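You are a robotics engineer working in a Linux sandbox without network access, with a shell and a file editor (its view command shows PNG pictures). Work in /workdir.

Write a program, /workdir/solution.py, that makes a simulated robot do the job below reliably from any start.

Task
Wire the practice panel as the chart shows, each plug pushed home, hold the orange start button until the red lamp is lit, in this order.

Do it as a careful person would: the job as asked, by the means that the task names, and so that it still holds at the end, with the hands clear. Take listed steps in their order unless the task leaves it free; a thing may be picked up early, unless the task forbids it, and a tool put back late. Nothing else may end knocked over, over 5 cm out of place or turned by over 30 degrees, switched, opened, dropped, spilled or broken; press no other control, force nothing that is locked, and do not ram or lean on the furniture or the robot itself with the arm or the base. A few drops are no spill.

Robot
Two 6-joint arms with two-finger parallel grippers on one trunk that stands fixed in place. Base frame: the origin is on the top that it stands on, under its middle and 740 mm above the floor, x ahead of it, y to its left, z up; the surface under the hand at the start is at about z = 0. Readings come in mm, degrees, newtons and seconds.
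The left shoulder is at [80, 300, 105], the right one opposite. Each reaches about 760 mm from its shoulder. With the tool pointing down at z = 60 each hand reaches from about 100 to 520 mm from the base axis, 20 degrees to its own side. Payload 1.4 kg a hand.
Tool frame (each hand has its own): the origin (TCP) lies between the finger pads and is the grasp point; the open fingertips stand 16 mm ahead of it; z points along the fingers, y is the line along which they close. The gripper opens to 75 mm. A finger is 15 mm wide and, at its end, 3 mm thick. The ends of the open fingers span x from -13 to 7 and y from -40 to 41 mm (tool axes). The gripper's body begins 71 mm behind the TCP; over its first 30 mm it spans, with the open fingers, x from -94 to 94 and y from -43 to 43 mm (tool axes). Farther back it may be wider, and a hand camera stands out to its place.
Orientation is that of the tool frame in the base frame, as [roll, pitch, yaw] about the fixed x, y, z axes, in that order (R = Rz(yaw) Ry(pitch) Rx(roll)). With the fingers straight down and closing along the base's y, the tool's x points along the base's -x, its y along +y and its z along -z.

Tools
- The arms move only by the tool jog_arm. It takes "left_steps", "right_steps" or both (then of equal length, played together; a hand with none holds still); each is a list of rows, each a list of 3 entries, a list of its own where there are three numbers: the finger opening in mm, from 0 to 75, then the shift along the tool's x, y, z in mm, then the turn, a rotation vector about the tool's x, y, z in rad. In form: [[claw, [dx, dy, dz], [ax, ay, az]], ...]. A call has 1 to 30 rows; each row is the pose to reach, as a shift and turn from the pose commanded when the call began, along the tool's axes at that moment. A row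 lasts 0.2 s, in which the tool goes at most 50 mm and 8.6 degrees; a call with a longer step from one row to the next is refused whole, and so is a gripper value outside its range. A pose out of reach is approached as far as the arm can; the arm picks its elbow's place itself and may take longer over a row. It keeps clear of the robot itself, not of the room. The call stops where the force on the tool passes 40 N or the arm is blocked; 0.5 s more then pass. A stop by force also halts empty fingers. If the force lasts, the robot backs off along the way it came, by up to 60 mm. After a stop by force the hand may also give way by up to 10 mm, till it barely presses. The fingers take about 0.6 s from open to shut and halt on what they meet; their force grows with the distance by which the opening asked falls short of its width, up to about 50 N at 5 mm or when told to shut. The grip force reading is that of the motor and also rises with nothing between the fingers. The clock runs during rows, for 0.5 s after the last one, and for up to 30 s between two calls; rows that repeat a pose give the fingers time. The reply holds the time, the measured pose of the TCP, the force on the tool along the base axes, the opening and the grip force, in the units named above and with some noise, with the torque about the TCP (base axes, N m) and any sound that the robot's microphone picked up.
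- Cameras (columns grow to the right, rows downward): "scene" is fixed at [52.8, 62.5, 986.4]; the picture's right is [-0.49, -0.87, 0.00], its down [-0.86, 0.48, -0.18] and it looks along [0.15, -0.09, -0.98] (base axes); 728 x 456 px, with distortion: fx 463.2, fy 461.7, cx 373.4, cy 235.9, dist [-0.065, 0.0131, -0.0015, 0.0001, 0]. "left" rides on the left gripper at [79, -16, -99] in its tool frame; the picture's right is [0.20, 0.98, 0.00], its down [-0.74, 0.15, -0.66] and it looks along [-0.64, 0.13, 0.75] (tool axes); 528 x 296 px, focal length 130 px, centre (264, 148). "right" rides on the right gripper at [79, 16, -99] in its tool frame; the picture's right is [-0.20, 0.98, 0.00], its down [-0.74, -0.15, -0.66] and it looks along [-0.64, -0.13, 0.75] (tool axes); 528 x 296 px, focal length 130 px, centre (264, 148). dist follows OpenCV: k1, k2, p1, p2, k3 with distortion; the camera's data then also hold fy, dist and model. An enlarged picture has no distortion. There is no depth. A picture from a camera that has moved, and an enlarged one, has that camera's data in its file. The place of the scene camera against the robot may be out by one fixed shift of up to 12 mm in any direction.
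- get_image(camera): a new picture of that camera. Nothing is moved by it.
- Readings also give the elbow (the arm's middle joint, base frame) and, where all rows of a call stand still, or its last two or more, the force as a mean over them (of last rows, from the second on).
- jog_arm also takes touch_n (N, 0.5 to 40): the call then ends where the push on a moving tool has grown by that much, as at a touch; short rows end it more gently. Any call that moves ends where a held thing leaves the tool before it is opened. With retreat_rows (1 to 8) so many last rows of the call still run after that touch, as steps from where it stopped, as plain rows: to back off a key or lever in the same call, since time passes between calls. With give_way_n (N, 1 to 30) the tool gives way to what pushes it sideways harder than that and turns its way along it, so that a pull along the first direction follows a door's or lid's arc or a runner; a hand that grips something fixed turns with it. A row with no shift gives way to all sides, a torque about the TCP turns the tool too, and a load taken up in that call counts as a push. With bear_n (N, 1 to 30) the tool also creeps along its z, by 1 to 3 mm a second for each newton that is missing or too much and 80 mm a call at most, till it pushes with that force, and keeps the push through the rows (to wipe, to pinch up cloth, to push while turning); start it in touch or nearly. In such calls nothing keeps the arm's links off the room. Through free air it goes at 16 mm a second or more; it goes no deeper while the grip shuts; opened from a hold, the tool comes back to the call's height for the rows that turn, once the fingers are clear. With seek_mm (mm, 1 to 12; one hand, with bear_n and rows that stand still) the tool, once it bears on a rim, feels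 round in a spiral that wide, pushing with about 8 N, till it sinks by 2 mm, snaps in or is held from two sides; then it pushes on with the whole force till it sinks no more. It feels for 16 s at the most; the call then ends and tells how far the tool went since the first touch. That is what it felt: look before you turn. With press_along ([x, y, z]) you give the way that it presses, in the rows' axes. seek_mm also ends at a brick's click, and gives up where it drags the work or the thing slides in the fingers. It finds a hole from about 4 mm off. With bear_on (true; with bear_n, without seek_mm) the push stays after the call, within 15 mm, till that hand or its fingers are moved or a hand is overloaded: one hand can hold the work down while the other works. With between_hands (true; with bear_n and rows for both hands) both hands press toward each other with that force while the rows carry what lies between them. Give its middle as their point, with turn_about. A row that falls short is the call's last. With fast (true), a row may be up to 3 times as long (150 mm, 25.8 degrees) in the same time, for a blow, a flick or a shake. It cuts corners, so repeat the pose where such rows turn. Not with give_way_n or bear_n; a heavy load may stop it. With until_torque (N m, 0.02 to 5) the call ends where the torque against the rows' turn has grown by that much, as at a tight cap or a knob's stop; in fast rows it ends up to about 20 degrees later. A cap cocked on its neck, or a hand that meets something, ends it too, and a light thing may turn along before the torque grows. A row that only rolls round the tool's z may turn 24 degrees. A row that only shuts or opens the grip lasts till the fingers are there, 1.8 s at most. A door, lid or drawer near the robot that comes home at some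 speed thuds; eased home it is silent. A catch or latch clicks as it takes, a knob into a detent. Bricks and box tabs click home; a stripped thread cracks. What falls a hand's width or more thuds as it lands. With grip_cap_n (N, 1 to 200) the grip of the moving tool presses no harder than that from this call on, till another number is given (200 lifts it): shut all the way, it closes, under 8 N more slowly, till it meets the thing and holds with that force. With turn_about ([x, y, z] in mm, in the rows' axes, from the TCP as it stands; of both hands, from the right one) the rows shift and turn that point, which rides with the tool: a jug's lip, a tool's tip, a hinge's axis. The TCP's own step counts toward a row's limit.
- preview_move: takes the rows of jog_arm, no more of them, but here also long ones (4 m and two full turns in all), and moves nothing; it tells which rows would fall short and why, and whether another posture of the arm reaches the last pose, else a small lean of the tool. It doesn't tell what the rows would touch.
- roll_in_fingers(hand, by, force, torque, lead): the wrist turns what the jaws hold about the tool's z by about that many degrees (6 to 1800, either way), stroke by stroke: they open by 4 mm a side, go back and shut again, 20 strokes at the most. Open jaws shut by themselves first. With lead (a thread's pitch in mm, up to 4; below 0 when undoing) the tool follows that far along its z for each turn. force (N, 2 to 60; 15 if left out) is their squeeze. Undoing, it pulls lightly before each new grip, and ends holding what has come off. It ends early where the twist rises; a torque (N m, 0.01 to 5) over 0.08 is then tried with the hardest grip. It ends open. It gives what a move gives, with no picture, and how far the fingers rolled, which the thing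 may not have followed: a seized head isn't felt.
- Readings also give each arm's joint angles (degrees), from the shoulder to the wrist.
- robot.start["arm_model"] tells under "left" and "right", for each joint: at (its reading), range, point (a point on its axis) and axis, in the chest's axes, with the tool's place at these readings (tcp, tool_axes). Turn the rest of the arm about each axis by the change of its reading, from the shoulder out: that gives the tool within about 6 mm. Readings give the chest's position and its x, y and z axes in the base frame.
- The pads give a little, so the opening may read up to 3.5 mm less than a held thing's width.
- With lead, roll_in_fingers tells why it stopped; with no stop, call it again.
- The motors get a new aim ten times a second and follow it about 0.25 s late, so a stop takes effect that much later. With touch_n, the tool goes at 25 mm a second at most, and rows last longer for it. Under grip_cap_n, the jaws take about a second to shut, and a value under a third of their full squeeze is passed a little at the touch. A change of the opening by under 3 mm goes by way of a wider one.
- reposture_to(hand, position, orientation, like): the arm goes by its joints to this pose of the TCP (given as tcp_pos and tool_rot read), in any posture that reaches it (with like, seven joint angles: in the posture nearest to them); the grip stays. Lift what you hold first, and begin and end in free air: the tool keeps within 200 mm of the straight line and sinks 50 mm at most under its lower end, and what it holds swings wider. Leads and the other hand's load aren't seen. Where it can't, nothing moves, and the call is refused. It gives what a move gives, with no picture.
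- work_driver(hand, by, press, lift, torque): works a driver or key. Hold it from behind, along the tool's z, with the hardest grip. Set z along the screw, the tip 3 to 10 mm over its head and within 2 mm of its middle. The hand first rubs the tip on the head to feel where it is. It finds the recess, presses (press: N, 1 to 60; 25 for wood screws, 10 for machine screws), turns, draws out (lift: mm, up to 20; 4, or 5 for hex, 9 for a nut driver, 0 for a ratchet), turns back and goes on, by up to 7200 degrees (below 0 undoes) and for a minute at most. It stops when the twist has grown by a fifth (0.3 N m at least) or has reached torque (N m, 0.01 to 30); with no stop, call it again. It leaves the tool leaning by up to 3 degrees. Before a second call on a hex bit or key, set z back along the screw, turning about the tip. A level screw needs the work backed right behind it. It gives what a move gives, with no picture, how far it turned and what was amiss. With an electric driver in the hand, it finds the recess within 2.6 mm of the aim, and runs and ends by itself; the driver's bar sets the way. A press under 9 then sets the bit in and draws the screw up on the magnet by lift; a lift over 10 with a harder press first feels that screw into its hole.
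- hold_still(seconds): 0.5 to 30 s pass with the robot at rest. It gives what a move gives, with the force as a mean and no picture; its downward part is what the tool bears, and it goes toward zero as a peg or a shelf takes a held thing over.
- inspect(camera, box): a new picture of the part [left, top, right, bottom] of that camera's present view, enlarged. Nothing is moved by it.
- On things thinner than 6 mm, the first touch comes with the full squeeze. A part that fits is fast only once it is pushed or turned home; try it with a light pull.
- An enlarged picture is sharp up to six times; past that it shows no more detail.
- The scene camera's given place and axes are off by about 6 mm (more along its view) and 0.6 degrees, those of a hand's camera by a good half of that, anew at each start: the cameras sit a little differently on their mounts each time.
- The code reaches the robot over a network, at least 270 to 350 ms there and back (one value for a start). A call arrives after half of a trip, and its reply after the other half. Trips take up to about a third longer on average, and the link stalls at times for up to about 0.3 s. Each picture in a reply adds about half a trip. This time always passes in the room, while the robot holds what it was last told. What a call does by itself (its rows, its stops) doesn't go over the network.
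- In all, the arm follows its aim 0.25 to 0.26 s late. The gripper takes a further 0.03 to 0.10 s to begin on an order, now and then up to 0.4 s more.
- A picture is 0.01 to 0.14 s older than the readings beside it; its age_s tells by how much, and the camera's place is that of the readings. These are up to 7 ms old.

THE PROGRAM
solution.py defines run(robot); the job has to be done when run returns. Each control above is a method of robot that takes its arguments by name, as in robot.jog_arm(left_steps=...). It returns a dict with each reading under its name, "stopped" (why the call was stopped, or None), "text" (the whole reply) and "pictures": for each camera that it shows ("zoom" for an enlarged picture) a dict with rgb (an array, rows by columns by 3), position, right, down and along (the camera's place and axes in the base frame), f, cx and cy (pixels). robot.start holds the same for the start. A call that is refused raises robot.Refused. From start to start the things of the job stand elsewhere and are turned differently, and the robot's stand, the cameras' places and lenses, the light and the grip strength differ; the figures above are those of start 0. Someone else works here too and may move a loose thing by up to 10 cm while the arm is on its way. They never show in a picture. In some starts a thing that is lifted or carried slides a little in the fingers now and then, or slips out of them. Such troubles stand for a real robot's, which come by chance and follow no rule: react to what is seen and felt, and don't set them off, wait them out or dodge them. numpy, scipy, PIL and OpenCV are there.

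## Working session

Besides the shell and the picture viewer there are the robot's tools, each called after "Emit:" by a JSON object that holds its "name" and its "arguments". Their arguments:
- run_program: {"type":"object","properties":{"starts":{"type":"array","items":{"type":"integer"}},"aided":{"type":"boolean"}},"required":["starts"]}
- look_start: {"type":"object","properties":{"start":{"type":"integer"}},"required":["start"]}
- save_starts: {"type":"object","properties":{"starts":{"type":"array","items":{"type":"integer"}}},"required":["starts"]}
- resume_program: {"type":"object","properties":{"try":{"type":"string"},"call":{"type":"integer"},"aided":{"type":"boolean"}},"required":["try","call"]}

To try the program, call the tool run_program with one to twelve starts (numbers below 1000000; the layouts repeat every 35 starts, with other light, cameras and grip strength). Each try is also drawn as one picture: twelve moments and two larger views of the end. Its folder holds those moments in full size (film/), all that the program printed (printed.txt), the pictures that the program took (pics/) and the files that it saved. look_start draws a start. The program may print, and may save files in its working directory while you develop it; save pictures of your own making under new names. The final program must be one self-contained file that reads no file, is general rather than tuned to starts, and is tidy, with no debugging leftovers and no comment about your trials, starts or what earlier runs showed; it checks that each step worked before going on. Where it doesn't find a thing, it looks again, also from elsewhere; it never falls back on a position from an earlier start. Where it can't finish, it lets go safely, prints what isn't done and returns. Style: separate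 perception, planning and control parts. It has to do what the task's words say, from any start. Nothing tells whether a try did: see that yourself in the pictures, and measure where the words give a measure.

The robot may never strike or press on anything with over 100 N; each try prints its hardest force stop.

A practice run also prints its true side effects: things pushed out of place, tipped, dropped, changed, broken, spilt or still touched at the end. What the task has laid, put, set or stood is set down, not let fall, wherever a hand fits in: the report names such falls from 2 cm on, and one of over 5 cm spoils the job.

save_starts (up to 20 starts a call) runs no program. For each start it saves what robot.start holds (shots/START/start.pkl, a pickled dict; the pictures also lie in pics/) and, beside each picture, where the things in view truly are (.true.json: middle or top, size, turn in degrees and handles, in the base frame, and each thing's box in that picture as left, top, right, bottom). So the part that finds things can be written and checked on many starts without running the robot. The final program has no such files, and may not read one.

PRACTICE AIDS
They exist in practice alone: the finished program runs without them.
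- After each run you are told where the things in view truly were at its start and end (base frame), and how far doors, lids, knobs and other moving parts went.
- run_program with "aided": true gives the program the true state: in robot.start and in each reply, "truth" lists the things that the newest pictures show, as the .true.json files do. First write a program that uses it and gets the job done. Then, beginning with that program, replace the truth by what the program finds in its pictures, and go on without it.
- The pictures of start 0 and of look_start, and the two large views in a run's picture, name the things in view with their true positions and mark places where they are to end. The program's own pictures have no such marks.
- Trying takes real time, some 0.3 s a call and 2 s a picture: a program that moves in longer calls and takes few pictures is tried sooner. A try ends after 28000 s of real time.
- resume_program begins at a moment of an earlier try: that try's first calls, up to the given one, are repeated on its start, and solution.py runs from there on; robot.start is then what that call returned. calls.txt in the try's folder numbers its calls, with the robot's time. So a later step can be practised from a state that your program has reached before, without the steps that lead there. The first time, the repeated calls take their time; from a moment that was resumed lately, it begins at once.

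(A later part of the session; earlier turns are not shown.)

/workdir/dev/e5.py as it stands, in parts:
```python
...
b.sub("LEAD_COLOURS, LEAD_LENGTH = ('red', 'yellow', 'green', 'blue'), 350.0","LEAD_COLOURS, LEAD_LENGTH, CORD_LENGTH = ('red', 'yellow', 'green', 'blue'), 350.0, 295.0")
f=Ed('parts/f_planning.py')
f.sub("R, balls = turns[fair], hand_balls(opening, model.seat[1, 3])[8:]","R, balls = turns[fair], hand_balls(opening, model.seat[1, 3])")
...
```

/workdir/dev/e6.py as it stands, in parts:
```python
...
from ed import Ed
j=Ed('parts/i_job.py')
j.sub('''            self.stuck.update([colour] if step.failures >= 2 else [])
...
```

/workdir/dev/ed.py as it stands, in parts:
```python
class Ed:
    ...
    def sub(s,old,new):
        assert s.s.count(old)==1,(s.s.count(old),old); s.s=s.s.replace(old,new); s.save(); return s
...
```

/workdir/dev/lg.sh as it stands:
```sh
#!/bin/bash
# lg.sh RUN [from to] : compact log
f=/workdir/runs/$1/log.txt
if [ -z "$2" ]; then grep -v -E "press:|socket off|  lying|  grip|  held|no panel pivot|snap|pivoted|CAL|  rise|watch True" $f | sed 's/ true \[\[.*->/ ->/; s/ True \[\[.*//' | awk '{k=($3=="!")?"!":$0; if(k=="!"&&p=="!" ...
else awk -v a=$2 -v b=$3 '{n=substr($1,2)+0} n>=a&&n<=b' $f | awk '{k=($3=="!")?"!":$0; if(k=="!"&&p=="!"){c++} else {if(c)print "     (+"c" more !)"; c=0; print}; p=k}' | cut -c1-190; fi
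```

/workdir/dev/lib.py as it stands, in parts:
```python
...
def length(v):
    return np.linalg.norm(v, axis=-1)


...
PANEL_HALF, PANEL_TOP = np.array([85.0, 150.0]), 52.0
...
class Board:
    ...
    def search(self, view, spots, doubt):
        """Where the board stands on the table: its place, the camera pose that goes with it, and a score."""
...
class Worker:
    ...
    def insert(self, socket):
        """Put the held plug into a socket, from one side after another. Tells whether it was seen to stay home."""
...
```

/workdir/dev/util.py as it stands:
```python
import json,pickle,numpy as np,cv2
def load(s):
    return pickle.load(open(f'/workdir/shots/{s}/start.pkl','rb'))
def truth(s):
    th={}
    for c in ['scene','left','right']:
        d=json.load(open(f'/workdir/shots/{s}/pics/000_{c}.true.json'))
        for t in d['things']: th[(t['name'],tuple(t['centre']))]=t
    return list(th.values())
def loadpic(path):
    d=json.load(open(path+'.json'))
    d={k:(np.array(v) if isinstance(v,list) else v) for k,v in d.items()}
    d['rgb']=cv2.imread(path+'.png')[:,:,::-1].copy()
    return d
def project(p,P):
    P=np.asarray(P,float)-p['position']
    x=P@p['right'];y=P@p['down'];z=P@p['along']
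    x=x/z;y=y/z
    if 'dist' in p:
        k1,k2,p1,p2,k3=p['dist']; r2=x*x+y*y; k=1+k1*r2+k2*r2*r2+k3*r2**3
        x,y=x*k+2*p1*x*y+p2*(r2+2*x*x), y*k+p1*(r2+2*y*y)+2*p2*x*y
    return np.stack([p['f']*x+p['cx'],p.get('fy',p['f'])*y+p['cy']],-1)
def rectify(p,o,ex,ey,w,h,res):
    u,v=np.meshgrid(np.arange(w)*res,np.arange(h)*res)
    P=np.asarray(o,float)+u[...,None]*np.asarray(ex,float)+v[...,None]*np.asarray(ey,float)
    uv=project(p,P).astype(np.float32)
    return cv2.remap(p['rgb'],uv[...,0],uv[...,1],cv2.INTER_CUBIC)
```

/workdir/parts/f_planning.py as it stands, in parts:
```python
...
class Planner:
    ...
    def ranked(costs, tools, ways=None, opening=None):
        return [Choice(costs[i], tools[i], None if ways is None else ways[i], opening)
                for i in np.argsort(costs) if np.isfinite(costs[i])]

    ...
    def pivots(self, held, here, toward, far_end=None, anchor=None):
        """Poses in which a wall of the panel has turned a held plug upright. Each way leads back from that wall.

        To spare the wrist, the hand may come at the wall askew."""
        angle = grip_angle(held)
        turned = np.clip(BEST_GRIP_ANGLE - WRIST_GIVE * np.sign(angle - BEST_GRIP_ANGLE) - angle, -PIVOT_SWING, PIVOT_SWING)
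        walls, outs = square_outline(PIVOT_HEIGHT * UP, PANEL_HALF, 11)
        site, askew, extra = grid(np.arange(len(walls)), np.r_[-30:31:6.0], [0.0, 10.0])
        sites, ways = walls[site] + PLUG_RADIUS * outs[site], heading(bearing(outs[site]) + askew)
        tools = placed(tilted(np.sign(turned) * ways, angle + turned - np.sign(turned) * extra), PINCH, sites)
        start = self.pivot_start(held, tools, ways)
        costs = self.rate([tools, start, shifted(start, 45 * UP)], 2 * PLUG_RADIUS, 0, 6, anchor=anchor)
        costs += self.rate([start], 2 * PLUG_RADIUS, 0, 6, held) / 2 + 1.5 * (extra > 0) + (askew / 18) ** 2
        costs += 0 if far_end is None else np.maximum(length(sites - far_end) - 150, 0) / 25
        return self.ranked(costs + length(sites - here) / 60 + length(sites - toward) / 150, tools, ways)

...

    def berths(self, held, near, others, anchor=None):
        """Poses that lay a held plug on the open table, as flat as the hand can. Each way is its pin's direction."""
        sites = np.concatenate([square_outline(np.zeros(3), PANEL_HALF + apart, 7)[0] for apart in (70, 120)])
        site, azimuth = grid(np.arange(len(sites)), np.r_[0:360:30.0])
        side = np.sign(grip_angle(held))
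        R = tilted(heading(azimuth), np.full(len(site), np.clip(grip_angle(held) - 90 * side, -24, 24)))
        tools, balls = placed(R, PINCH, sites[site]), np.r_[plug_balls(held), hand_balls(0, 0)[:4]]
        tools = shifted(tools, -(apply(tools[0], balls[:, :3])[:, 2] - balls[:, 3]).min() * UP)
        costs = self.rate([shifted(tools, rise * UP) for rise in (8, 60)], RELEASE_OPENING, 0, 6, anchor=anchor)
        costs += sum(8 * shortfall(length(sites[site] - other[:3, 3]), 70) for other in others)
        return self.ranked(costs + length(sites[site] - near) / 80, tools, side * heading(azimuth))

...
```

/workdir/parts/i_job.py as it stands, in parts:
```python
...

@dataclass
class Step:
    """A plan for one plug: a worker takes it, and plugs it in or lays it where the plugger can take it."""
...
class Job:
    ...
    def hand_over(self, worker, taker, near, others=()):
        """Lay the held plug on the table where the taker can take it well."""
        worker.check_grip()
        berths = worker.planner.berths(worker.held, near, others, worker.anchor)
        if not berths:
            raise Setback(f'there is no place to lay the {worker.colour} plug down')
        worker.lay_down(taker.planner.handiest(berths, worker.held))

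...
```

View /workdir/dev/v.png

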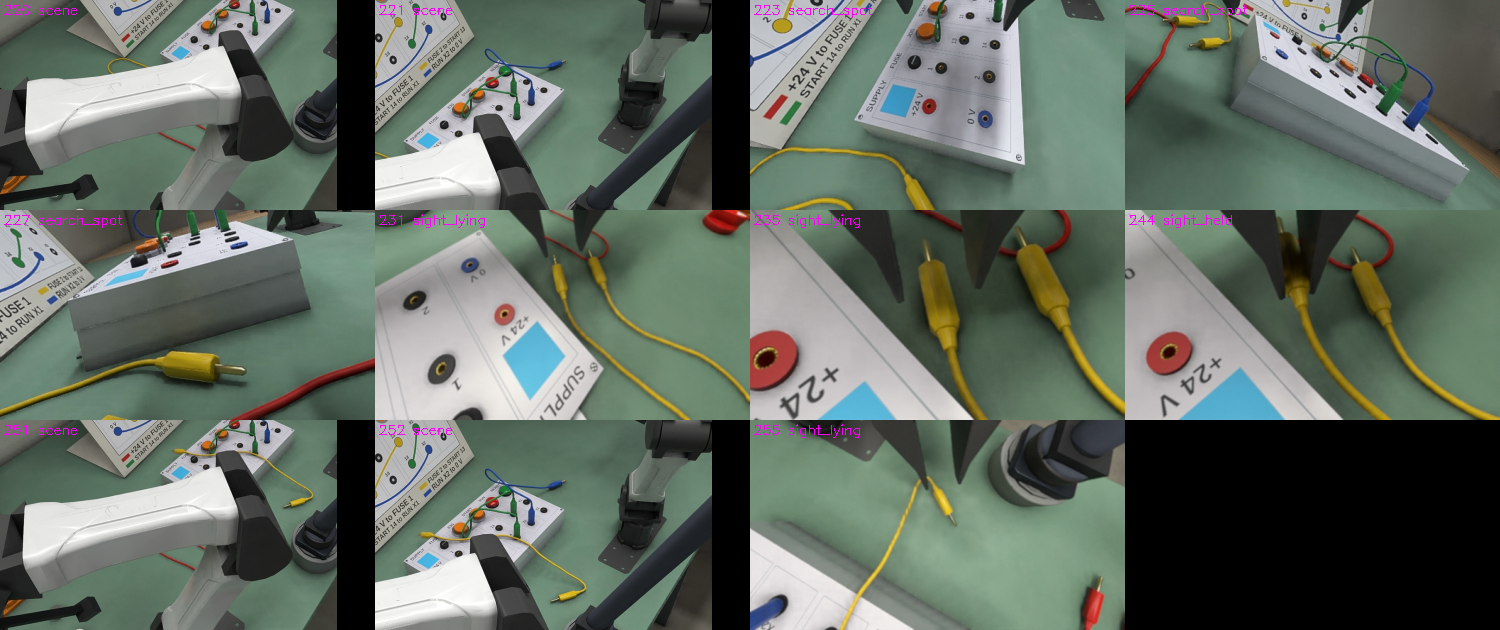

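```bash
cd /workdir && cat > dev/t30.py <<'EOF'
import re,glob,numpy as np
rows=[]
for f in sorted(glob.glob('/workdir/runs/0[23][146]_start*/log.txt')):
    if '021' in f: continue
    L=open(f).read().split('\n'); last=None
    for i,l in enumerate(L):
        m=re.search(r'socket off \[(.*?)\].*ang (\S+) back (\S+) sunk (\S+)',l)
        if m:
            off=[float(x) for x in m[1].split()]
            if off[2]<-3: rows.append((f.split('/')[3],l.split()[0],*map(float,m.groups()[1:])))
A=np.array([r[2:] for r in rows]); print(len(A)); print(np.percentile(A,[0,2,10,50,90,98,100],axis=0))
for r in rows:
    if r[4]>7 or r[3]>27.5: print(r)
EOF
python dev/t30.py; dev/lg.sh 026_start9 605 630 | cut -c1-200; cd dev; python - <<'EOF'
from u2 import *
for s in (9,10,22): print(s,[t['centre'] for t in truth(s) if 'chart' in t['name']])
EOF
```

```text
469
[[ -8.2     9.9   -13.4  ]
 [ 17.776  19.6    -2.964]
 [ 25.1    22.      1.5  ]
 [ 31.3    24.8     4.7  ]
 [ 38.42   27.8     6.9  ]
 [ 42.292  30.564   8.764]
 [ 45.7    35.     11.   ]]
('024_start0', '[69', 38.2, 27.8, 5.3)
('024_start0', '[258', 39.8, 22.5, 7.6)
('024_start0', '[262', 39.6, 23.2, 7.5)
('024_start0', '[349', 28.4, 29.0, 5.6)
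('024_start0', '[460', 25.1, 25.2, 11.0)
('024_start0', '[557', 41.8, 19.3, 7.6)
('024_start0', '[561', 45.5, 19.5, 8.2)
('024_start11', '[127', 35.4, 25.5, 8.5)
('024_start15', '[122', 31.0, 27.8, 7.7)
('024_start15', '[290', 31.5, 25.4, 7.4)
('024_start15', '[294', 32.7, 26.0, 7.7)
('024_start15', '[347', 30.9, 29.0, 5.5)
('024_start2', '[151', 35.8, 27.8, 6.5)
('024_start2', '[289', 42.1, 22.9, 8.2)
('024_start2', '[293', 42.4, 23.1, 8.2)
('024_start2', '[518', 32.9, 28.7, 4.7)
('024_start23', '[135', 29.7, 27.8, 4.4)
('024_start23', '[139', 28.9, 28.8, 3.9)
('024_start23', '[377', 27.3, 29.2, 4.0)
('024_start30', '[72', 42.1, 25.9, 9.1)
('024_start30', '[76', 40.3, 26.2, 8.8)
('024_start30', '[219', 32.8, 28.0, 6.5)
('024_start30', '[417', 23.8, 30.4, 5.1)
('024_start30', '[530', 33.4, 27.9, 4.3)
('024_start30', '[534', 32.6, 32.1, 3.9)
('024_start34', '[290', 44.2, 21.7, 8.7)
('024_start34', '[294', 45.2, 22.4, 8.7)
('024_start34', '[340', 30.3, 29.0, 4.8)
('024_start8', '[128', 24.4, 27.9, 6.1)
('024_start8', '[330', 31.7, 28.2, 5.1)
('024_start8', '[378', 35.0, 25.0, 7.1)
('024_start8', '[382', 36.3, 25.5, 7.6)
('026_start1', '[137', 32.2, 27.6, 5.8)
('026_start1', '[463', 38.5, 23.7, 8.2)
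('026_start1', '[519', 34.8, 27.7, 5.7)
('026_start1', '[523', 35.4, 31.8, 5.7)
('026_start10', '[759', 31.3, 28.6, 4.2)
('026_start12', '[483', 36.2, 25.0, 9.5)
('026_start13', '[99', 15.7, 28.6, -1.0)
('026_start13', '[362', 31.6, 28.6, 6.3)
('026_start13', '[635', 27.1, 28.7, -8.0)
('026_start13', '[639', 27.2, 33.4, -7.2)
('026_start22', '[385', 38.7, 28.0, 5.9)
('026_start23', '[138', 33.9, 27.9, 6.1)
('026_start23', '[142', 34.3, 28.3, 5.9)
('026_start23', '[294', 31.8, 27.3, 7.4)
('026_start23', '[298', 29.6, 29.4, 6.9)
('026_start23', '[445', 33.2, 26.1, 9.2)
('026_start23', '[449', 33.6, 29.8, 9.4)
('026_start3', '[503', 31.3, 30.5, 4.8)
('026_start4', '[288', 41.9, 26.5, 9.9)
('026_start4', '[292', 42.5, 26.7, 9.9)
('026_start4', '[463', 24.9, 28.8, 1.6)
('026_start5', '[612', 36.2, 24.5, 7.2)
('026_start6', '[339', 26.8, 30.1, 1.9)
('026_start6', '[343', 27.0, 28.5, 0.5)
('026_start6', '[500', 28.1, 28.3, 4.1)
('026_start7', '[344', 30.4, 29.5, 5.0)
('026_start7', '[430', 36.3, 25.2, 7.3)
('026_start7', '[487', 26.4, 29.3, 4.7)
('026_start7', '[558', 26.6, 32.6, 1.2)
('026_start7', '[562', 25.4, 32.8, 0.3)
('026_start9', '[126', 35.9, 23.8, 7.9)
('026_start9', '[130', 35.1, 23.9, 7.8)
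('026_start9', '[289', 33.2, 20.7, 7.6)
('026_start9', '[431', 31.3, 33.2, 7.9)
('026_start9', '[597', 35.8, 31.1, 6.5)
('026_start9', '[601', 37.4, 35.0, 7.1)
('031_start14', '[307', 26.2, 30.7, 4.5)
('031_start14', '[404', 37.1, 24.4, 7.9)
('031_start16', '[431', 35.6, 24.6, 7.8)
('031_start16', '[513', 26.8, 29.4, 5.4)
('031_start17', '[239', 26.4, 29.7, 3.6)
('031_start17', '[403', 36.2, 26.9, 8.9)
('031_start20', '[127', 35.6, 28.4, 5.7)
('031_start22', '[68', 27.4, 27.9, 4.3)
('031_start22', '[284', 31.8, 30.6, 5.0)
('031_start24', '[389', 34.9, 23.9, 7.1)
('031_start24', '[450', 41.5, 28.2, 9.1)
('031_start26', '[201', 35.2, 30.2, 6.7)
('031_start27', '[78', 28.0, 29.8, 4.3)
('031_start27', '[155', 45.7, 24.6, 8.0)
('031_start27', '[660', 15.8, 26.3, 8.7)
[605 1287s]   rise 0.0
[605 1287s]   rise 0.4
[605 1287s] INSERTED 0 V True [[-48, 122, 63, -31, 89], [-52, -75, 63, -100, 90]]
[607 1298s] CHECK START 13
[609 1302s]   rise 2.7
[611 1308s]   rise 2.6
[611 1308s]   examined ('START 13',) 2.7 [[-8, -25, 66, 56, 90], [-48, 76, 63, 169, 90]]
[614 1318s]   watch True eye [ 105.9 -247.5  124.8] side 0.73 holder az 68
[621 1329s]   grip ang 30.7 back 23.0 sunk 0.0 at [ -4.3 -22.2  89.7]
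[622 1329s]   no panel sight_socket
[624 1329s]   socket off [  0.8  -2.7 -14.2] lean 3.3 ang 27.7 back 23.6 sunk -4.4 y-0.0 b0.77 p0.10 v1 | err [ 0.5 -1.4  1.2] truelean 2
[625 1334s]   press: lead [  4.  -14.2  22.3] at [ -7.4 -25.   86.6] F [ 0.8  1.7 17.9] T [-0.06, 0.0, -0.03]
[626 1337s]   press: lead [ 10.4 -25.7  33.8] at [ -9.4 -23.5  84.4] F [-0.8  1.4 22.3] T [-0.15, -0.05, 0.0]
[627 1339s]   press: lead [  9.2 -21.9  30.4] at [ -8.4 -25.1  84.8] F [-0.9  2.4 21.1] T [-0.18, -0.08, -0.03]
[628 1342s]   ! ['stopped in row 8 (left hand): the force on the tool passed its limit at 409 N (the reading']
[628 1342s]   press: lead [0. 0. 0.] at [ -7.7 -38.2  96.2] F [-2.5  0.7 -0.5] T [-0.13, -0.11, 0.01]
[629 1344s]   press: lead [  0.8 -11.    9.4] at [ -8.5 -33.3  92.4] F [-2.8 -1.1  6.1] T [-0.01, -0.08, -0.01]
9 []
10 []
22 []
```

```bash
cd /workdir && cat > dev/e7.py <<'EOF'
import sys; sys.path.insert(0,'/workdir/dev')
from ed import Ed
f=Ed('parts/f_planning.py')
f.sub("def berths(self, held, near, others, anchor=None):","def berths(self, held, near, others, far_end=None, anchor=None):")
f.sub('''        return self.ranked(costs + length(sites[site] - near) / 80''','''        costs += overreach(sites[site], far_end, 220) + 3 * (sites[site, 0] > PANEL_HALF[0])
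        return self.ranked(costs + length(sites[site] - near) / 80''')
f.sub("        costs += 0 if far_end is None else np.maximum(length(sites - far_end) - 150, 0) / 25\n","        costs += overreach(sites, far_end, 150)\n")
f.sub('''@dataclass
class Choice:''','''def overreach(sites, far_end, free):
    """The cost of taking a plug so far from its lead's other plug that this one may be dragged along."""
    return 0 if far_end is None else np.maximum(length(sites - far_end) - free, 0) / 25


@dataclass
class Choice:''')
j=Ed('parts/i_job.py')
j.sub("worker.planner.berths(worker.held, near, others, worker.anchor)","worker.planner.berths(worker.held, near, others, worker.far_end, worker.anchor)")
EOF
python dev/e7.py && python build.py && cd dev && (time timeout 560 python mock.py 22 26 7 18 27 2>&1 | cut -c1-700 | tail -60)
```

```text
start 22
Done: the panel is wired and the red lamp was lit.
   Gr63 p25@-43,-154 [RUN X1 az-168 s0.8 d345 e36] Gl-75 drag[-155. -118.] Gr90 p36@-44,-153 [START 14 az-167 s0.9 d281 e26] Br74 p25@43,-154 [RUN X2 az-178 s0.8 d345 e27] Yr-98 lay[-44. 220.] Yr66 p25@-57,154 [FUSE 2 az-128 s0.8 d281 e29] Yl82 p28@89,127 [START 13 az98 s0.8 d295 e27] Rl66 p25@-89,127 [+24 V az138 s0.8 d345 e36] Rr66 p25@-72,154 [FUSE 1 az-138 s0.9 d281 e29] Br74 p25@89,-127 [0 V az-178 s0.8 d330 e28] | calls 255 669s sim 38s
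start 26
Done: the panel is wired and the red lamp was lit.
   Gr77 drag[ -78. -270.] Gr66 p25@-29,-154 [RUN X1 az-177 s0.8 d330 e28] Gr86 drag[-112. -233.] Gr83 p29@-43,-153 [START 14 az-167 s0.9 d281 e26] Br74 p25@28,-154 [RUN X2 az-177 s0.8 d330 e31] Yr-82 lay[-157.   -1.] Yr66 p25@-72,154 [FUSE 2 az-127 s0.8 d281 e29] Yr-74 lay[-158.   -2.] Yr66 p25@-89,25 [START 13 az-107 s0.7 d330 e31] Rl66 p25@-89,127 [+24 V az138 s0.8 d345 e36] Rl66 p25@-89,127 [FUSE 1 az-162 s0.7 d329 e28] Br66 p25@89,-127 [0 V az-177 s0.9 d345 e26] | calls 285 756s sim 49s
start 7
Done: the panel is wired and the red lamp was lit.
   Gl-90 lay[-156.  -63.] Gr66 p25@-89,-51 [START 14 az-137 s0.9 d281 e29] Gr70 p25@0,-154 [RUN X1 az-147 s0.8 d281 e29] Br66 p25@28,-154 [RUN X2 az-167 s0.9 d329 e28] Yl66 p25@-89,128 [FUSE 2 az138 s0.8 d281 e26] Yl66 p25@89,127 [START 13 az98 s0.8 d281 e29] Rl66 p25@28,154 [+24 V az148 s0.8 d345 e36] Rl66 p25@89,51 [FUSE 1 az-152 s0.9 d345 e24] Br66 p25@89,-127 [0 V az-177 s0.9 d295 e23] | calls 242 646s sim 39s
start 18
Done: the panel is wired and the red lamp was lit.
   Gr-90 lay[ -89. -220.] Gr66 p25@-89,-76 [RUN X1 az-138 s0.9 d281 e29] Gr66 p25@89,-127 [START 14 az-128 s0.8 d281 e29] Br66 p25@42,-154 [RUN X2 az-108 s0.8 d296 e27] Yl74 p25@89,127 [FUSE 2 az138 s0.8 d346 e36] Yl74 p25@89,127 [START 13 az98 s0.8 d282 e29] Rl65 p25@0,154 [+24 V az158 s0.8 d346 e36] Rl60 drag[-74. 346.] Rl66 p25@72,154 [FUSE 1 az-152 s0.9 d346 e26] Br66 p25@89,-127 [0 V az-168 s0.9 d296 e23] | calls 254 668s sim 47s
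start 27
Setback: no loose blue plug was found where a hand can take it.
Done: the panel is wired and the red lamp was lit.
   Gr95 p41@-58,-151 [START 14 az-167 s0.9 d296 e27] Gr90 p36@87,-76 [RUN X1 az-177 s0.9 d330 e28] Br60 drag[ -56. -211.] Br66 p25@28,-154 [RUN X2 az-178 s0.8 d345 e27] Yl-90 lay[-87. 220.] Yl66 p25@-89,127 [FUSE 2 az128 s0.8 d281 e29] Yl66 p25@-89,127 [START 13 az97 s0.8 d296 e27] Rl66 p25@-89,127 [+24 V az138 s0.8 d346 e36] Rr66 p25@-72,154 [FUSE 1 az-138 s0.9 d281 e29] | calls 278 784s sim 54s
real	3m48.323s
user	3m43.127s
sys	0m6.016s
```

```bash
cd /workdir && cat parts/c_pictures.py parts/e_plugs.py
```

```text
# ======================================================================================================
# Perception: pictures, spots, edges and the fingers
# ======================================================================================================

CIRCLE = heading(np.arange(16) * 22.5)[:, :2]


def camera_pose(picture):
    return pose(nearest_rotation([picture[key] for key in ('right', 'down', 'along')]), picture['position'])


class View:
    """A picture as a pinhole camera. Its pose (axes: right, down, along) is in doubt by (degrees, mm).

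    located tells whether the pose has been corrected by the panel in the picture."""

    def __init__(self, picture, camera, doubt):
        self.rgb = np.ascontiguousarray(picture['rgb'], np.uint8)
        self.f = float(picture['f'])
        self.centre = np.array([picture['cx'], picture['cy']], float) - 0.5
        self.size = np.array(self.rgb.shape[1::-1])
        self.pose, self.doubt, self.located = camera, np.repeat(doubt, 3), False
        if 'dist' in picture:
            bent, straight = (np.array([[self.f, 0, self.centre[0]], [0, fy, self.centre[1]], [0, 0, 1]])
                              for fy in (picture['fy'], self.f))
            self.rgb = cv2.undistort(self.rgb, bent, np.array(picture['dist']), None, straight)

    @property
    def eye(self):
        return self.pose[:3, 3]

    def project(self, points, camera=None):
        camera = self.pose if camera is None else camera
        p = (np.asarray(points, float) - camera[:3, 3]) @ camera[:3, :3]
        return self.f * p[..., :2] / np.maximum(p[..., 2:], 1e-3) + self.centre

    def rays(self, pixels):
        xy = (np.asarray(pixels, float) - self.centre) / self.f
        return unit(np.concatenate([xy, np.ones_like(xy[..., :1])], -1)) @ self.pose[:3, :3].T

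    def on_level(self, pixels, z):
        rays = self.rays(pixels)
        return self.eye + rays * ((z - self.eye[2]) / np.minimum(rays[..., 2], -1e-3))[..., None]

    def scale_at(self, point):
        """Pixels to the millimetre."""
        return self.f / max((point - self.eye) @ self.pose[:3, 2], 20)

    def shows(self, pixels, border=1):
        return ((pixels >= border) & (pixels <= self.size - 1 - border)).all(-1)

    def sample(self, pixels, image=None):
        image = self.rgb if image is None else image
        flat = np.clip(np.asarray(pixels, np.float32).reshape(-1, 2), -9, 9999)
        grid = np.resize(flat, (len(flat) // 1024 + 1, 1024, 2))
        values = cv2.remap(image, grid, None, cv2.INTER_LINEAR, borderMode=cv2.BORDER_REPLICATE)
        return values.reshape(-1, *image.shape[2:])[:len(flat)].reshape(np.shape(pixels)[:-1] + image.shape[2:])

    def mask(self, points):
        """The pixels that the convex hull of the points covers."""
        covered = np.zeros(self.rgb.shape[:2], np.uint8)
        pairs = (points[:, None] + np.linspace(0, 1, 9)[:, None, None, None] * (points - points[:, None])).reshape(-1, 3)
        pairs = pairs[(pairs - self.eye) @ self.pose[:3, 2] > 10]
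        if len(pairs):
            cv2.fillConvexPoly(covered, cv2.convexHull(np.clip(self.project(pairs), -2e4, 2e4).astype(np.int32)), 1)
        return covered > 0


def colour_name(rgb, white):
    r, g, b = np.asarray(rgb, float) / np.maximum(white, 1)
    top, low = max(r, g, b), min(r, g, b)
    if top - low < 0.14 or top - low < 0.3 * top:
        return 'dark' if top < 0.75 else 'white'
    hue = np.degrees(np.arctan2(np.sqrt(3) * (g - b), 2 * r - g - b)) % 360
    names = [(13, 'red'), (37, 'orange'), (75, 'yellow'), (175, 'green'), (207, 'cyan'), (290, 'blue'), (361, 'red')]
    return next(name for limit, name in names if hue < limit)


@dataclass
class Spots:
    pixels: np.ndarray
    radii: np.ndarray
    colours: np.ndarray


def find_spots(view):
    """Compact dark or coloured spots on a white ground."""
    grey = view.rgb.min(2)
    found = []
    for level in range(36, 215, 16):
        for contour in cv2.findContours((grey < level).astype(np.uint8), cv2.RETR_LIST, cv2.CHAIN_APPROX_NONE)[0]:
            if not 6 <= len(contour) <= 900 or cv2.contourArea(contour, True) > 0:
                continue
            x, y, w, h = cv2.boundingRect(contour)
            if x == 0 or y == 0 or x + w >= view.size[0] or y + h >= view.size[1] or min(w, h) < 2:
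                continue
            m = cv2.moments(cv2.drawContours(np.zeros((h, w), np.uint8), [contour - [x, y]], 0, 1, -1), True)
            spread = np.array([[m['mu20'], m['mu11']], [m['mu11'], m['mu02']]]) / m['m00'] + np.eye(2) / 12
            values, axes = np.linalg.eigh(spread)
            radii = 2 * np.sqrt(values)
            if m['m00'] < 0.9 * np.pi * radii.prod() or radii[1] > 6 * radii[0]:
                continue
            middle = np.array([x + m['m10'] / m['m00'], y + m['m01'] / m['m00']])
            outside = view.sample(middle + (CIRCLE * (1.3 * radii + 1.5)) @ axes.T).astype(float)
            inside = np.median(view.sample(middle + (CIRCLE * 0.62 * radii) @ axes.T), 0)
            white = np.median(outside[np.argsort(outside.min(1))[len(CIRCLE) // 3:]], 0)
            if white.min() >= 0.78 * white.max() and inside.min() <= 0.72 * white.min():
                off_level = abs(level - (inside.min() + white.min()) / 2)
                found.append((off_level, middle, np.sqrt(radii.prod()), colour_name(inside, white)))
    spots = [(np.full(2, -999.0), 1.0, 'none')]
    for _, middle, radius, name in sorted(found, key=lambda spot: spot[0]):
        if all(np.hypot(*(middle - other)) > 0.7 * min(radius, r) + 0.5 or max(radius, r) > 1.8 * min(radius, r)
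               for other, r, _ in spots):
            spots.append((middle, radius, name))
    return Spots(*map(np.array, zip(*spots)))


def profiles(view, image, pixels, normals, steps):
    along = np.stack([-normals[:, 1], normals[:, 0]], 1)
    lines = pixels[:, None] + steps[:, None] * normals[:, None]
    return sum(view.sample(lines + k * along[:, None], image) for k in (-0.7, 0, 0.7)) / 3


def steepest(rise, offsets):
    """The offset of each row's peak, near ones preferred, and its height (0 where there is none)."""
    best = (rise[:, 1:-1] * (1 - 0.4 * (offsets[1:-1] / offsets[-1]) ** 2)).argmax(1) + 1
    before, peak, after = (rise[np.arange(len(best)), best + k] for k in (-1, 0, 1))
    fraction = np.clip(0.5 * (after - before) / np.maximum(2 * peak - before - after, 1e-6), -1, 1)
    return offsets[best] + 0.5 * fraction, peak * ((peak >= before) & (peak >= after))


def find_edges(view, image, pixels, normals, reach):
    """Where the image rises most steeply along each normal within reach pixels, and by how much."""
    steps = np.arange(-reach - 1.5, reach + 1.75, 0.5)
    profile = profiles(view, image, pixels, normals, steps)
    offsets, heights = steepest(profile[:, 4:] - profile[:, :-4], steps[2:-2])
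    return pixels + offsets[:, None] * normals, heights * view.shows(pixels, 2)


def centre_edges(view, pixels, normals):
    """Edges moved to where the colour changes fastest, which does not favour the darker side."""
    steps = np.arange(-3, 3.25, 0.5)
    profile = profiles(view, view.rgb.astype(np.float32), pixels, normals, steps)
    mix = (profile * unit(profile[:, -1] - profile[:, 0])[:, None]).sum(-1)
    offsets, heights = steepest(mix[:, 4:] - mix[:, :-4], steps[2:-2])
    return pixels + (offsets * (heights > 0))[:, None] * normals


def find_fingertip(view, tip):
    """The pixel of a dark fingertip that is near the given point; None where it does not stand out."""
    end, root, beside = view.project([tip, tip + [0, np.sign(tip[1]), -10], tip + [0, 1, 0]])
    along = unit(end - root)
    steps = np.arange(-16, 10, 0.1)[:, None, None] * along + np.arange(-12, 12, 0.1)[:, None] * [along[1], -along[0]]
    pixels = end + length(beside - end) * steps
    patch = view.sample(pixels).max(2)
    dark, light = np.percentile(patch[:30], 8), np.median(patch)
    count, labels = cv2.connectedComponents((patch < (dark + light) / 2).astype(np.uint8))
    finger = labels == 1 + np.bincount(labels[0], minlength=count + 1)[1:].argmax()
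    widths = finger.sum(1) / 10
    last = np.flatnonzero(np.r_[9, widths[1:]] > 1.2)[-1]
    if light < 1.5 * dark + 10 or not 60 < last < len(widths) - 5 or not 2 < widths[last - 25] < 9:
        return None
    return pixels[last - 20:last][finger[last - 20:last]].mean(0)


def find_camera_seat(view, gap):
    """The camera's true pose from the open fingers, for a view posed in the tool's frame; or None."""
    tips = np.array([FINGER_MARK + [0, gap / 2, 0]] * 2) * [[1, 1, 1], [1, -1, 1]]
    pixels = [find_fingertip(view, tip) for tip in tips]
    if any(pixel is None for pixel in pixels):
        return None
    result = least_squares(lambda shift: (view.project(tips, shifted(view.pose, shift)) - pixels).ravel(), np.zeros(3))
    return shifted(view.pose, result.x) if length(result.fun) < 0.8 * view.scale_at(tips[0]) else None
# ======================================================================================================
# Perception: plugs
# ======================================================================================================


def tint(view, colour):
    """How much each pixel looks like a lead's colour, or like the brass of a pin: about 0 to 1."""
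    r, g, b = np.moveaxis(view.rgb.astype(np.float32), 2, 0)
    top = np.maximum(np.maximum(r, g), b) + 20
    if colour == 'red':
        return np.clip((r - np.maximum(g, b) - 0.8 * np.abs(g - b)) / top / 0.55, 0, 1)
    if colour == 'yellow':
        return np.clip((np.minimum(r, g) - b - np.maximum(np.abs(r - g) - 0.15 * top, 0)) / top / 0.55, 0, 1)
    if colour == 'green':
        return np.clip(((g - r) / top - 0.15) / 0.4, 0, 1) * np.clip((g - b) / top / 0.12, 0, 1)
    if colour == 'blue':
        return np.clip((b - np.maximum(r, g)) / top / 0.4, 0, 1)
    return np.clip((r - b) / top / 0.4 + 0.3, 0, 1.5)


def stencil(along, across):
    return np.array([(z, w) for z in along for w in across], float)


# Points (along the plug, across it) on the parts of a plug and beside them.
STENCILS = {'body': stencil((-3, -9, -15, -21, -27), (-4, 0, 4)), 'boot': stencil((-37, -41), (0,)),
            'beside': stencil((-3, -11, -19, -27), (-9.5, 9.5)), 'neck': stencil((-41,), (-6, 6)),
            'front': stencil((5,), (-4.5, 4.5)), 'rim': stencil((2.5,), (-4, 4)), 'pin': stencil((8, 13), (0,)),
            'cable': stencil((-47, -52, -57), (-6, -4, -2, 0, 2, 4, 6)),
            'beyond': stencil((24, 28, 32), (-6, -4, -2, 0, 2, 4, 6))}


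class Witness:
    """A view tinted for one lead. visible(points) tells which points nothing known hides from it."""

    def __init__(self, view, colour, visible=lambda points: True):
        self.view, self.visible = view, visible
        self.lead, self.brass = tint(view, colour), tint(view, 'brass')

    def under(self, plugs, name, image):
        """The image under a stencil for a stack of plug poses."""
        origins, axes, points = plugs[:, None, :3, 3], plugs[:, None, :3, 2], STENCILS[name]
        across = unit(np.cross(axes, origins - self.view.eye))
        return self.view.sample(self.view.project(origins + points[:, :1] * axes + points[:, 1:] * across), image)

    def likeness(self, plugs):
        """How well each pose explains a whole plug: up to about 1."""
        body, beside, front, neck, boot, pin = (self.under(plugs, name, self.lead).mean(1)
                                                for name in ('body', 'beside', 'front', 'neck', 'boot', 'pin'))
        cable, beyond = (self.under(plugs, name, self.lead).reshape(len(plugs), 3, -1).max(2).mean(1)
                         for name in ('cable', 'beyond'))
        return 0.7 * (body - 0.7 * beside - 0.25 * front - 0.2 * neck) + body * (0.15 * (boot - pin + cable) - 0.1 * beyond)

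    def front_likeness(self, plugs):
        """How well each pose explains the front of a plug and its pin."""
        body, beside, front, rim = (self.under(plugs, name, self.lead)[:, :count].mean(1)
                                    for name, count in (('body', 6), ('beside', 4), ('front', 2), ('rim', 2)))
        pin = self.under(plugs, 'pin', self.brass).mean(1) - self.under(plugs, 'front', self.brass).mean(1)
        return body - 0.7 * beside - 0.4 * (front + rim) + 0.5 * pin

    def fill(self, points):
        """How much of the picture close around each point has the lead's colour."""
        right, down = self.view.pose[:3, :2].T
        pixels = self.view.project(points[:, None] + 3.5 * (CIRCLE[::2, :1] * right + CIRCLE[::2, 1:] * down))
        return (self.view.sample(pixels, self.lead) * self.view.shows(pixels)).mean(1)


def plug_outline(view, plug):
    """Points on the plug's silhouette (in its own frame), their pixels, outward normals and parts."""
    hulls = {}
    for name, corners in PLUG_PARTS.items():
        pixels = view.project(apply(plug, corners)).astype(np.float32)
        order = cv2.convexHull(pixels, returnPoints=False)[:, 0]
        hulls[name] = corners[order], pixels[order]
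    found = []
    for name, (corners, pixels) in hulls.items():
        others = [hull[1] for other, hull in hulls.items() if other != name]
        for a, b, p, q in zip(corners, np.roll(corners, -1, 0), pixels, np.roll(pixels, -1, 0)):
            normal = unit([q[1] - p[1], p[0] - q[0]])
            count = int(length(b - a) / 1.5 + 0.6) * (length(q - p) > 0.3)
            for share in (np.arange(count) + 0.5) / max(count, 1):
                pixel = p + share * (q - p)
                if all(cv2.pointPolygonTest(hull, tuple(map(float, pixel + normal)), True) < -1 for hull in others):
                    found.append((a + share * (b - a), normal, name))
    return tuple(map(np.array, zip(*found)))


class Trace:
    """The edges that a picture has within reach mm of a plug's outline."""

    def __init__(self, witness, plug, reach):
        view, scale = witness.view, witness.view.scale_at(plug[:3, 3])
        points, normals, names = plug_outline(view, plug)
        pixels = view.project(apply(plug, points))
        seen = view.shows(pixels, 3) & witness.visible(apply(plug, points))
        edges, heights, on_pin = pixels.copy(), np.zeros(len(pixels)), names == 'pin'
        for part, image in ((seen & ~on_pin, witness.lead), (seen & on_pin, witness.brass)):
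            if part.any():
                edges[part], heights[part] = find_edges(view, -image, pixels[part], normals[part], np.ceil(1 + reach * scale))
        good = heights > np.where(on_pin, 0.06, 0.12)
        if (good & on_pin).any():
            edges[good & on_pin] = centre_edges(view, edges[good & on_pin], normals[good & on_pin])
        self.view, self.noise = view, 0.35 + 0.1 * scale * reach
        self.counts = np.maximum([(seen & ~on_pin).sum(), (seen & on_pin).sum()], 8)
        self.points, self.normals, self.edges, self.on_pin = points[good], normals[good], edges[good], on_pin[good]

    def misses(self, plug, swell):
        """By how many standard deviations each edge is off. Blur may make the body swell a little."""
        across = ((self.view.project(apply(plug, self.points)) - self.edges) * self.normals).sum(1)
        return (across + swell * ~self.on_pin) / self.noise

    def shares(self, plug, swell):
        near = np.abs(self.misses(plug, swell)) < 2
        return np.array([(near & ~self.on_pin).sum(), (near & self.on_pin).sum()]) / self.counts


@dataclass
class Sighting:
    """A plug's pose, and the least shares of its body's and its pin's outline that the pictures bear out."""
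    pose: np.ndarray
    body: float = 0.0
    pin: float = 0.0
    likeness: float = 0.0

    @property
    def middle(self):
        return apply(self.pose, PLUG_MIDDLE)

    @property
    def worth(self):
        return self.body + self.likeness

    @property
    def front_worth(self):
        return self.body + 0.5 * self.pin


def fit_plug(witnesses, plug, doubts):
    """Sharpen a plug's pose on its outline. doubts(pose) gives what speaks against a pose, in standard deviations."""
    swells = np.zeros(len(witnesses))
    for reach in (3.0, 1.5, 0.8):
        traces, start = [Trace(witness, plug, reach) for witness in witnesses], plug
        if min(len(trace.points) for trace in traces) < 10:
            return Sighting(plug)

        def moved(c):
            return start @ pose(from_rotvec([c[0], c[1], 0]), c[2:5])

        def misfit(c):
            guess = moved(c)
            miss = np.concatenate([trace.misses(guess, swell) for trace, swell in zip(traces, c[5:])])
            return np.r_[0.6 * np.sign(miss) * np.sqrt(np.log1p(miss ** 2)), doubts(guess), c[5:] / 0.3]
        change = least_squares(misfit, np.r_[np.zeros(5), swells], max_nfev=15).x
        plug, swells = moved(change), change[5:]
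    shares = np.min([trace.shares(plug, swell) for trace, swell in zip(traces, swells)], 0)
    return Sighting(plug, *shares, np.mean([witness.likeness(plug[None])[0] for witness in witnesses]))


def likely_plugs(witnesses, middles, axes):
    """For each middle the direction in which it looks most like a plug, where it does at all."""
    options = []
    for part in np.array_split(middles, 1 + len(middles) * len(axes) // 6000) if len(middles) else []:
        plugs = frame(axes, UP, part[:, None] - PLUG_MIDDLE[2] * axes)
        scores = np.mean([witness.likeness(plugs.reshape(-1, 4, 4)) for witness in witnesses], 0).reshape(len(part), -1)
        options += [Sighting(row[score.argmax()], likeness=score.max()) for row, score in zip(plugs, scores) if score.max() > 0.4]
    return options


def distinct(view, sightings, apart):
    """The five surest sightings that lie apart in a picture."""
    kept = []
    for sighting in sorted(sightings, key=lambda s: -s.worth):
        if len(kept) < 5 and all(length(view.project(sighting.middle) - view.project(other.middle))
                                 > apart * view.scale_at(other.middle) for other in kept):
            kept.append(sighting)
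    return kept


def unlikely_pixels(view, room):
    """Where the picture shows things that have a lead's colour but are no loose plug."""
    hulls = [apply(seated_plug(socket), PLUG_PARTS['body'] * [1.3, 1.3, 1]) for socket in room.seated]
    hulls += [disc(top_of(name), ROUND_PARTS[name][2]) for name in ('JOG', 'START', 'RUN', 'READY')]
    if room.chart is not None:
        hulls.append(apply(room.chart, [up * CHART_SLOPE + [0, y, 0] for up in (15, 310) for y in (-210, 210)]))
    return reduce(np.logical_or, map(view.mask, hulls))


def find_lying_plugs(view, colour, ignored, expected=None):
    """Plugs that lie flat on the table or the panel, or as high and as steep as an expected one; the surest first."""
    witness, options = Witness(view, colour), []
    rows, columns = np.nonzero((witness.lead > 0.45) & ~ignored)
    pixels = np.stack([columns, rows], 1)[::1 + len(rows) // 20000]
    stances = [(PLUG_RADIUS, 0.0), (PANEL_TOP + PLUG_RADIUS, 0.0)]
    if expected is not None:
        stance = apply(expected, PLUG_MIDDLE)[2], np.clip(dip(expected[:3, 2]), -85, 85)
        stances += [stance] * bool((np.abs(np.subtract(stances, stance)) > [8, 12]).any(1).all())
    for kind, (level, slope) in enumerate(stances):
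        middles = np.unique(np.round(view.on_level(pixels, level) / [2.5, 2.5, 1]), axis=0) * [2.5, 2.5, 1]
        outside = box_distance(middles[:, :2], -PANEL_HALF, PANEL_HALF)
        middles = middles[(outside > 0, outside < 0, outside < 150)[kind] & (box_distance(middles[:, :2], *WORK_ZONE) < 0)]
        fill = witness.fill(middles)
        options += likely_plugs([witness], middles[np.argsort(-fill)[:min((fill > 0.5).sum(), 1500)]],
                                dipped(np.r_[0:360:10.0], slope))

    def fit(start):
        return fit_plug([witness], start.pose, lambda plug: [(apply(plug, PLUG_MIDDLE)[2] - start.middle[2]) / 2.5,
                                                             (dip(plug[:3, 2]) - dip(start.pose[:3, 2])) / 3])
    sure = 1.33 if expected is None else 1.15
    return [sighting for sighting in distinct(view, map(fit, distinct(view, options, 11)), 9) if sighting.worth > sure]


def find_plugs_in_space(views, colour, room, around):
    """Loose plugs in any attitude near a point, by two views of them; the surest first."""
    witnesses = [Witness(view, colour) for view in views]
    middles = np.stack(grid(*(np.r_[-120:121:3.0] + value for value in around[:2]), np.r_[6:125:3.0]), 1)
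    for witness in witnesses:
        middles = middles[witness.view.sample(witness.view.project(middles), witness.lead) > 0.45]
    middles = middles[room.solid_distance(middles) > 3]
    fill = np.min([witness.fill(middles) for witness in witnesses], 0)
    axes = dipped(*grid(np.r_[0:360:15.0], [-35.0, -15, 0, 15, 35, 55, 70, 85]))
    options = likely_plugs(witnesses, middles[np.argsort(-fill)[:min((fill > 0.5).sum(), 500)]], axes)
    fits = (fit_plug(witnesses, option.pose, lambda plug: []) for option in distinct(views[0], options, 6))
    return [sighting for sighting in distinct(views[0], fits, 12)
            if sighting.worth > 1.05 and room.distance(apply(sighting.pose, PLUG_ENDS)).min() > -2]


def clear_of_fingers(eye, held, points):
    """Which points of a held plug an eye sees in front of the pads, where it is well lit (tool frame)."""
    clear = (points - PINCH) @ held[:3, 2] > 3
    for y in np.sign(eye[1]) * np.array([PLUG_RADIUS, PLUG_RADIUS + 3]):
        share = (y - eye[1]) / (points[:, 1] - eye[1])
        x, _, z = (eye + share[:, None] * (points - eye)).T
        clear &= ~((share < 1.08) & (x < 9) & (z < FINGER_TIP + 2))
    return clear


def find_held_plug(views, colour, before):
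    """The plug between the fingers, for views posed in the tool's frame; or None.

    The pads keep it in the hand's middle plane. A view from the side shows all the rest. The hand's own camera
    sees that plane nearly edge-on, so with it alone the earlier grip angle is trusted unless another fits much better."""
    witnesses = [Witness(view, colour) for view in views]
    angle, sunk = grip_angle(before), grip_place(before)[1]
    sideways = any(abs(unit(view.eye - PINCH)[1]) > 0.3 for view in views)
    plane = 0.5 if len(views) > 1 else 0.1

    def fit(start, spread):
        def doubts(held):
            return [(grip_place(held)[1] - sunk) / (10 if sideways else 2.5), (grip_angle(held) - grip_angle(start)) / spread,
                    (held[1, 3] - before[1, 3]) / plane, np.degrees(held[1, 2] - before[1, 2]) / (0.3 + 2 * plane)]
        for witness in witnesses:
            witness.visible = partial(clear_of_fingers, witness.view.eye, start)
        return fit_plug(witnesses, start, doubts)

    def likeliest(angles, sinkings):
        starts = held_plug(*grid(angles, np.r_[5:38:1.5], sinkings))
        return starts[sum(witness.front_likeness(starts) for witness in witnesses).argmax()]

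    best = fit(before, 20 if sideways else 0.7)
    if sideways and best.front_worth < 1.1:
        others = [fit(likeliest(angle + np.r_[-span:span + 1:span / 6], np.r_[-8:13:2.0]), 20) for span in (12, 42)]
        best = max(best, *others, key=lambda s: s.front_worth - abs(grip_angle(s.pose) - angle) / 100)
    if not sideways and best.front_worth < 1.0:
        best = max(best, fit(likeliest([angle], [sunk]), 0.7), key=lambda s: s.front_worth)
    if not sideways and best.front_worth < 0.8:
        turned = max((fit(likeliest([other], [sunk]), 6) for other in (5, 25, 45, 65, 85)), key=lambda s: s.front_worth)
        best = turned if turned.front_worth > max(best.front_worth + 0.3, 1.05) else best
    return best if best.front_worth > 0.6 else None


def find_standing_plug(view, colour, socket):
    """How far a plug stands out of a socket beyond home; None if none is seen in it."""
    lowest = SOCKET_TOP + (5 if ROUND_PARTS[socket][5] == colour else -3)
    witness, home = Witness(view, colour, lambda points: points[:, 2] > lowest), seated_plug(socket)

    def doubts(plug):
        return [*((plug[:2, 3] - home[:2, 3]) / 0.4), *(np.degrees(plug[:2, 2]) / 2)]
    best = max((fit_plug([witness], shifted(home, rise * UP), doubts) for rise in (0, 5, 10)), key=lambda s: s.worth)
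    return best.pose[2, 3] - SOCKET_TOP if best.worth > 0.8 else None
```

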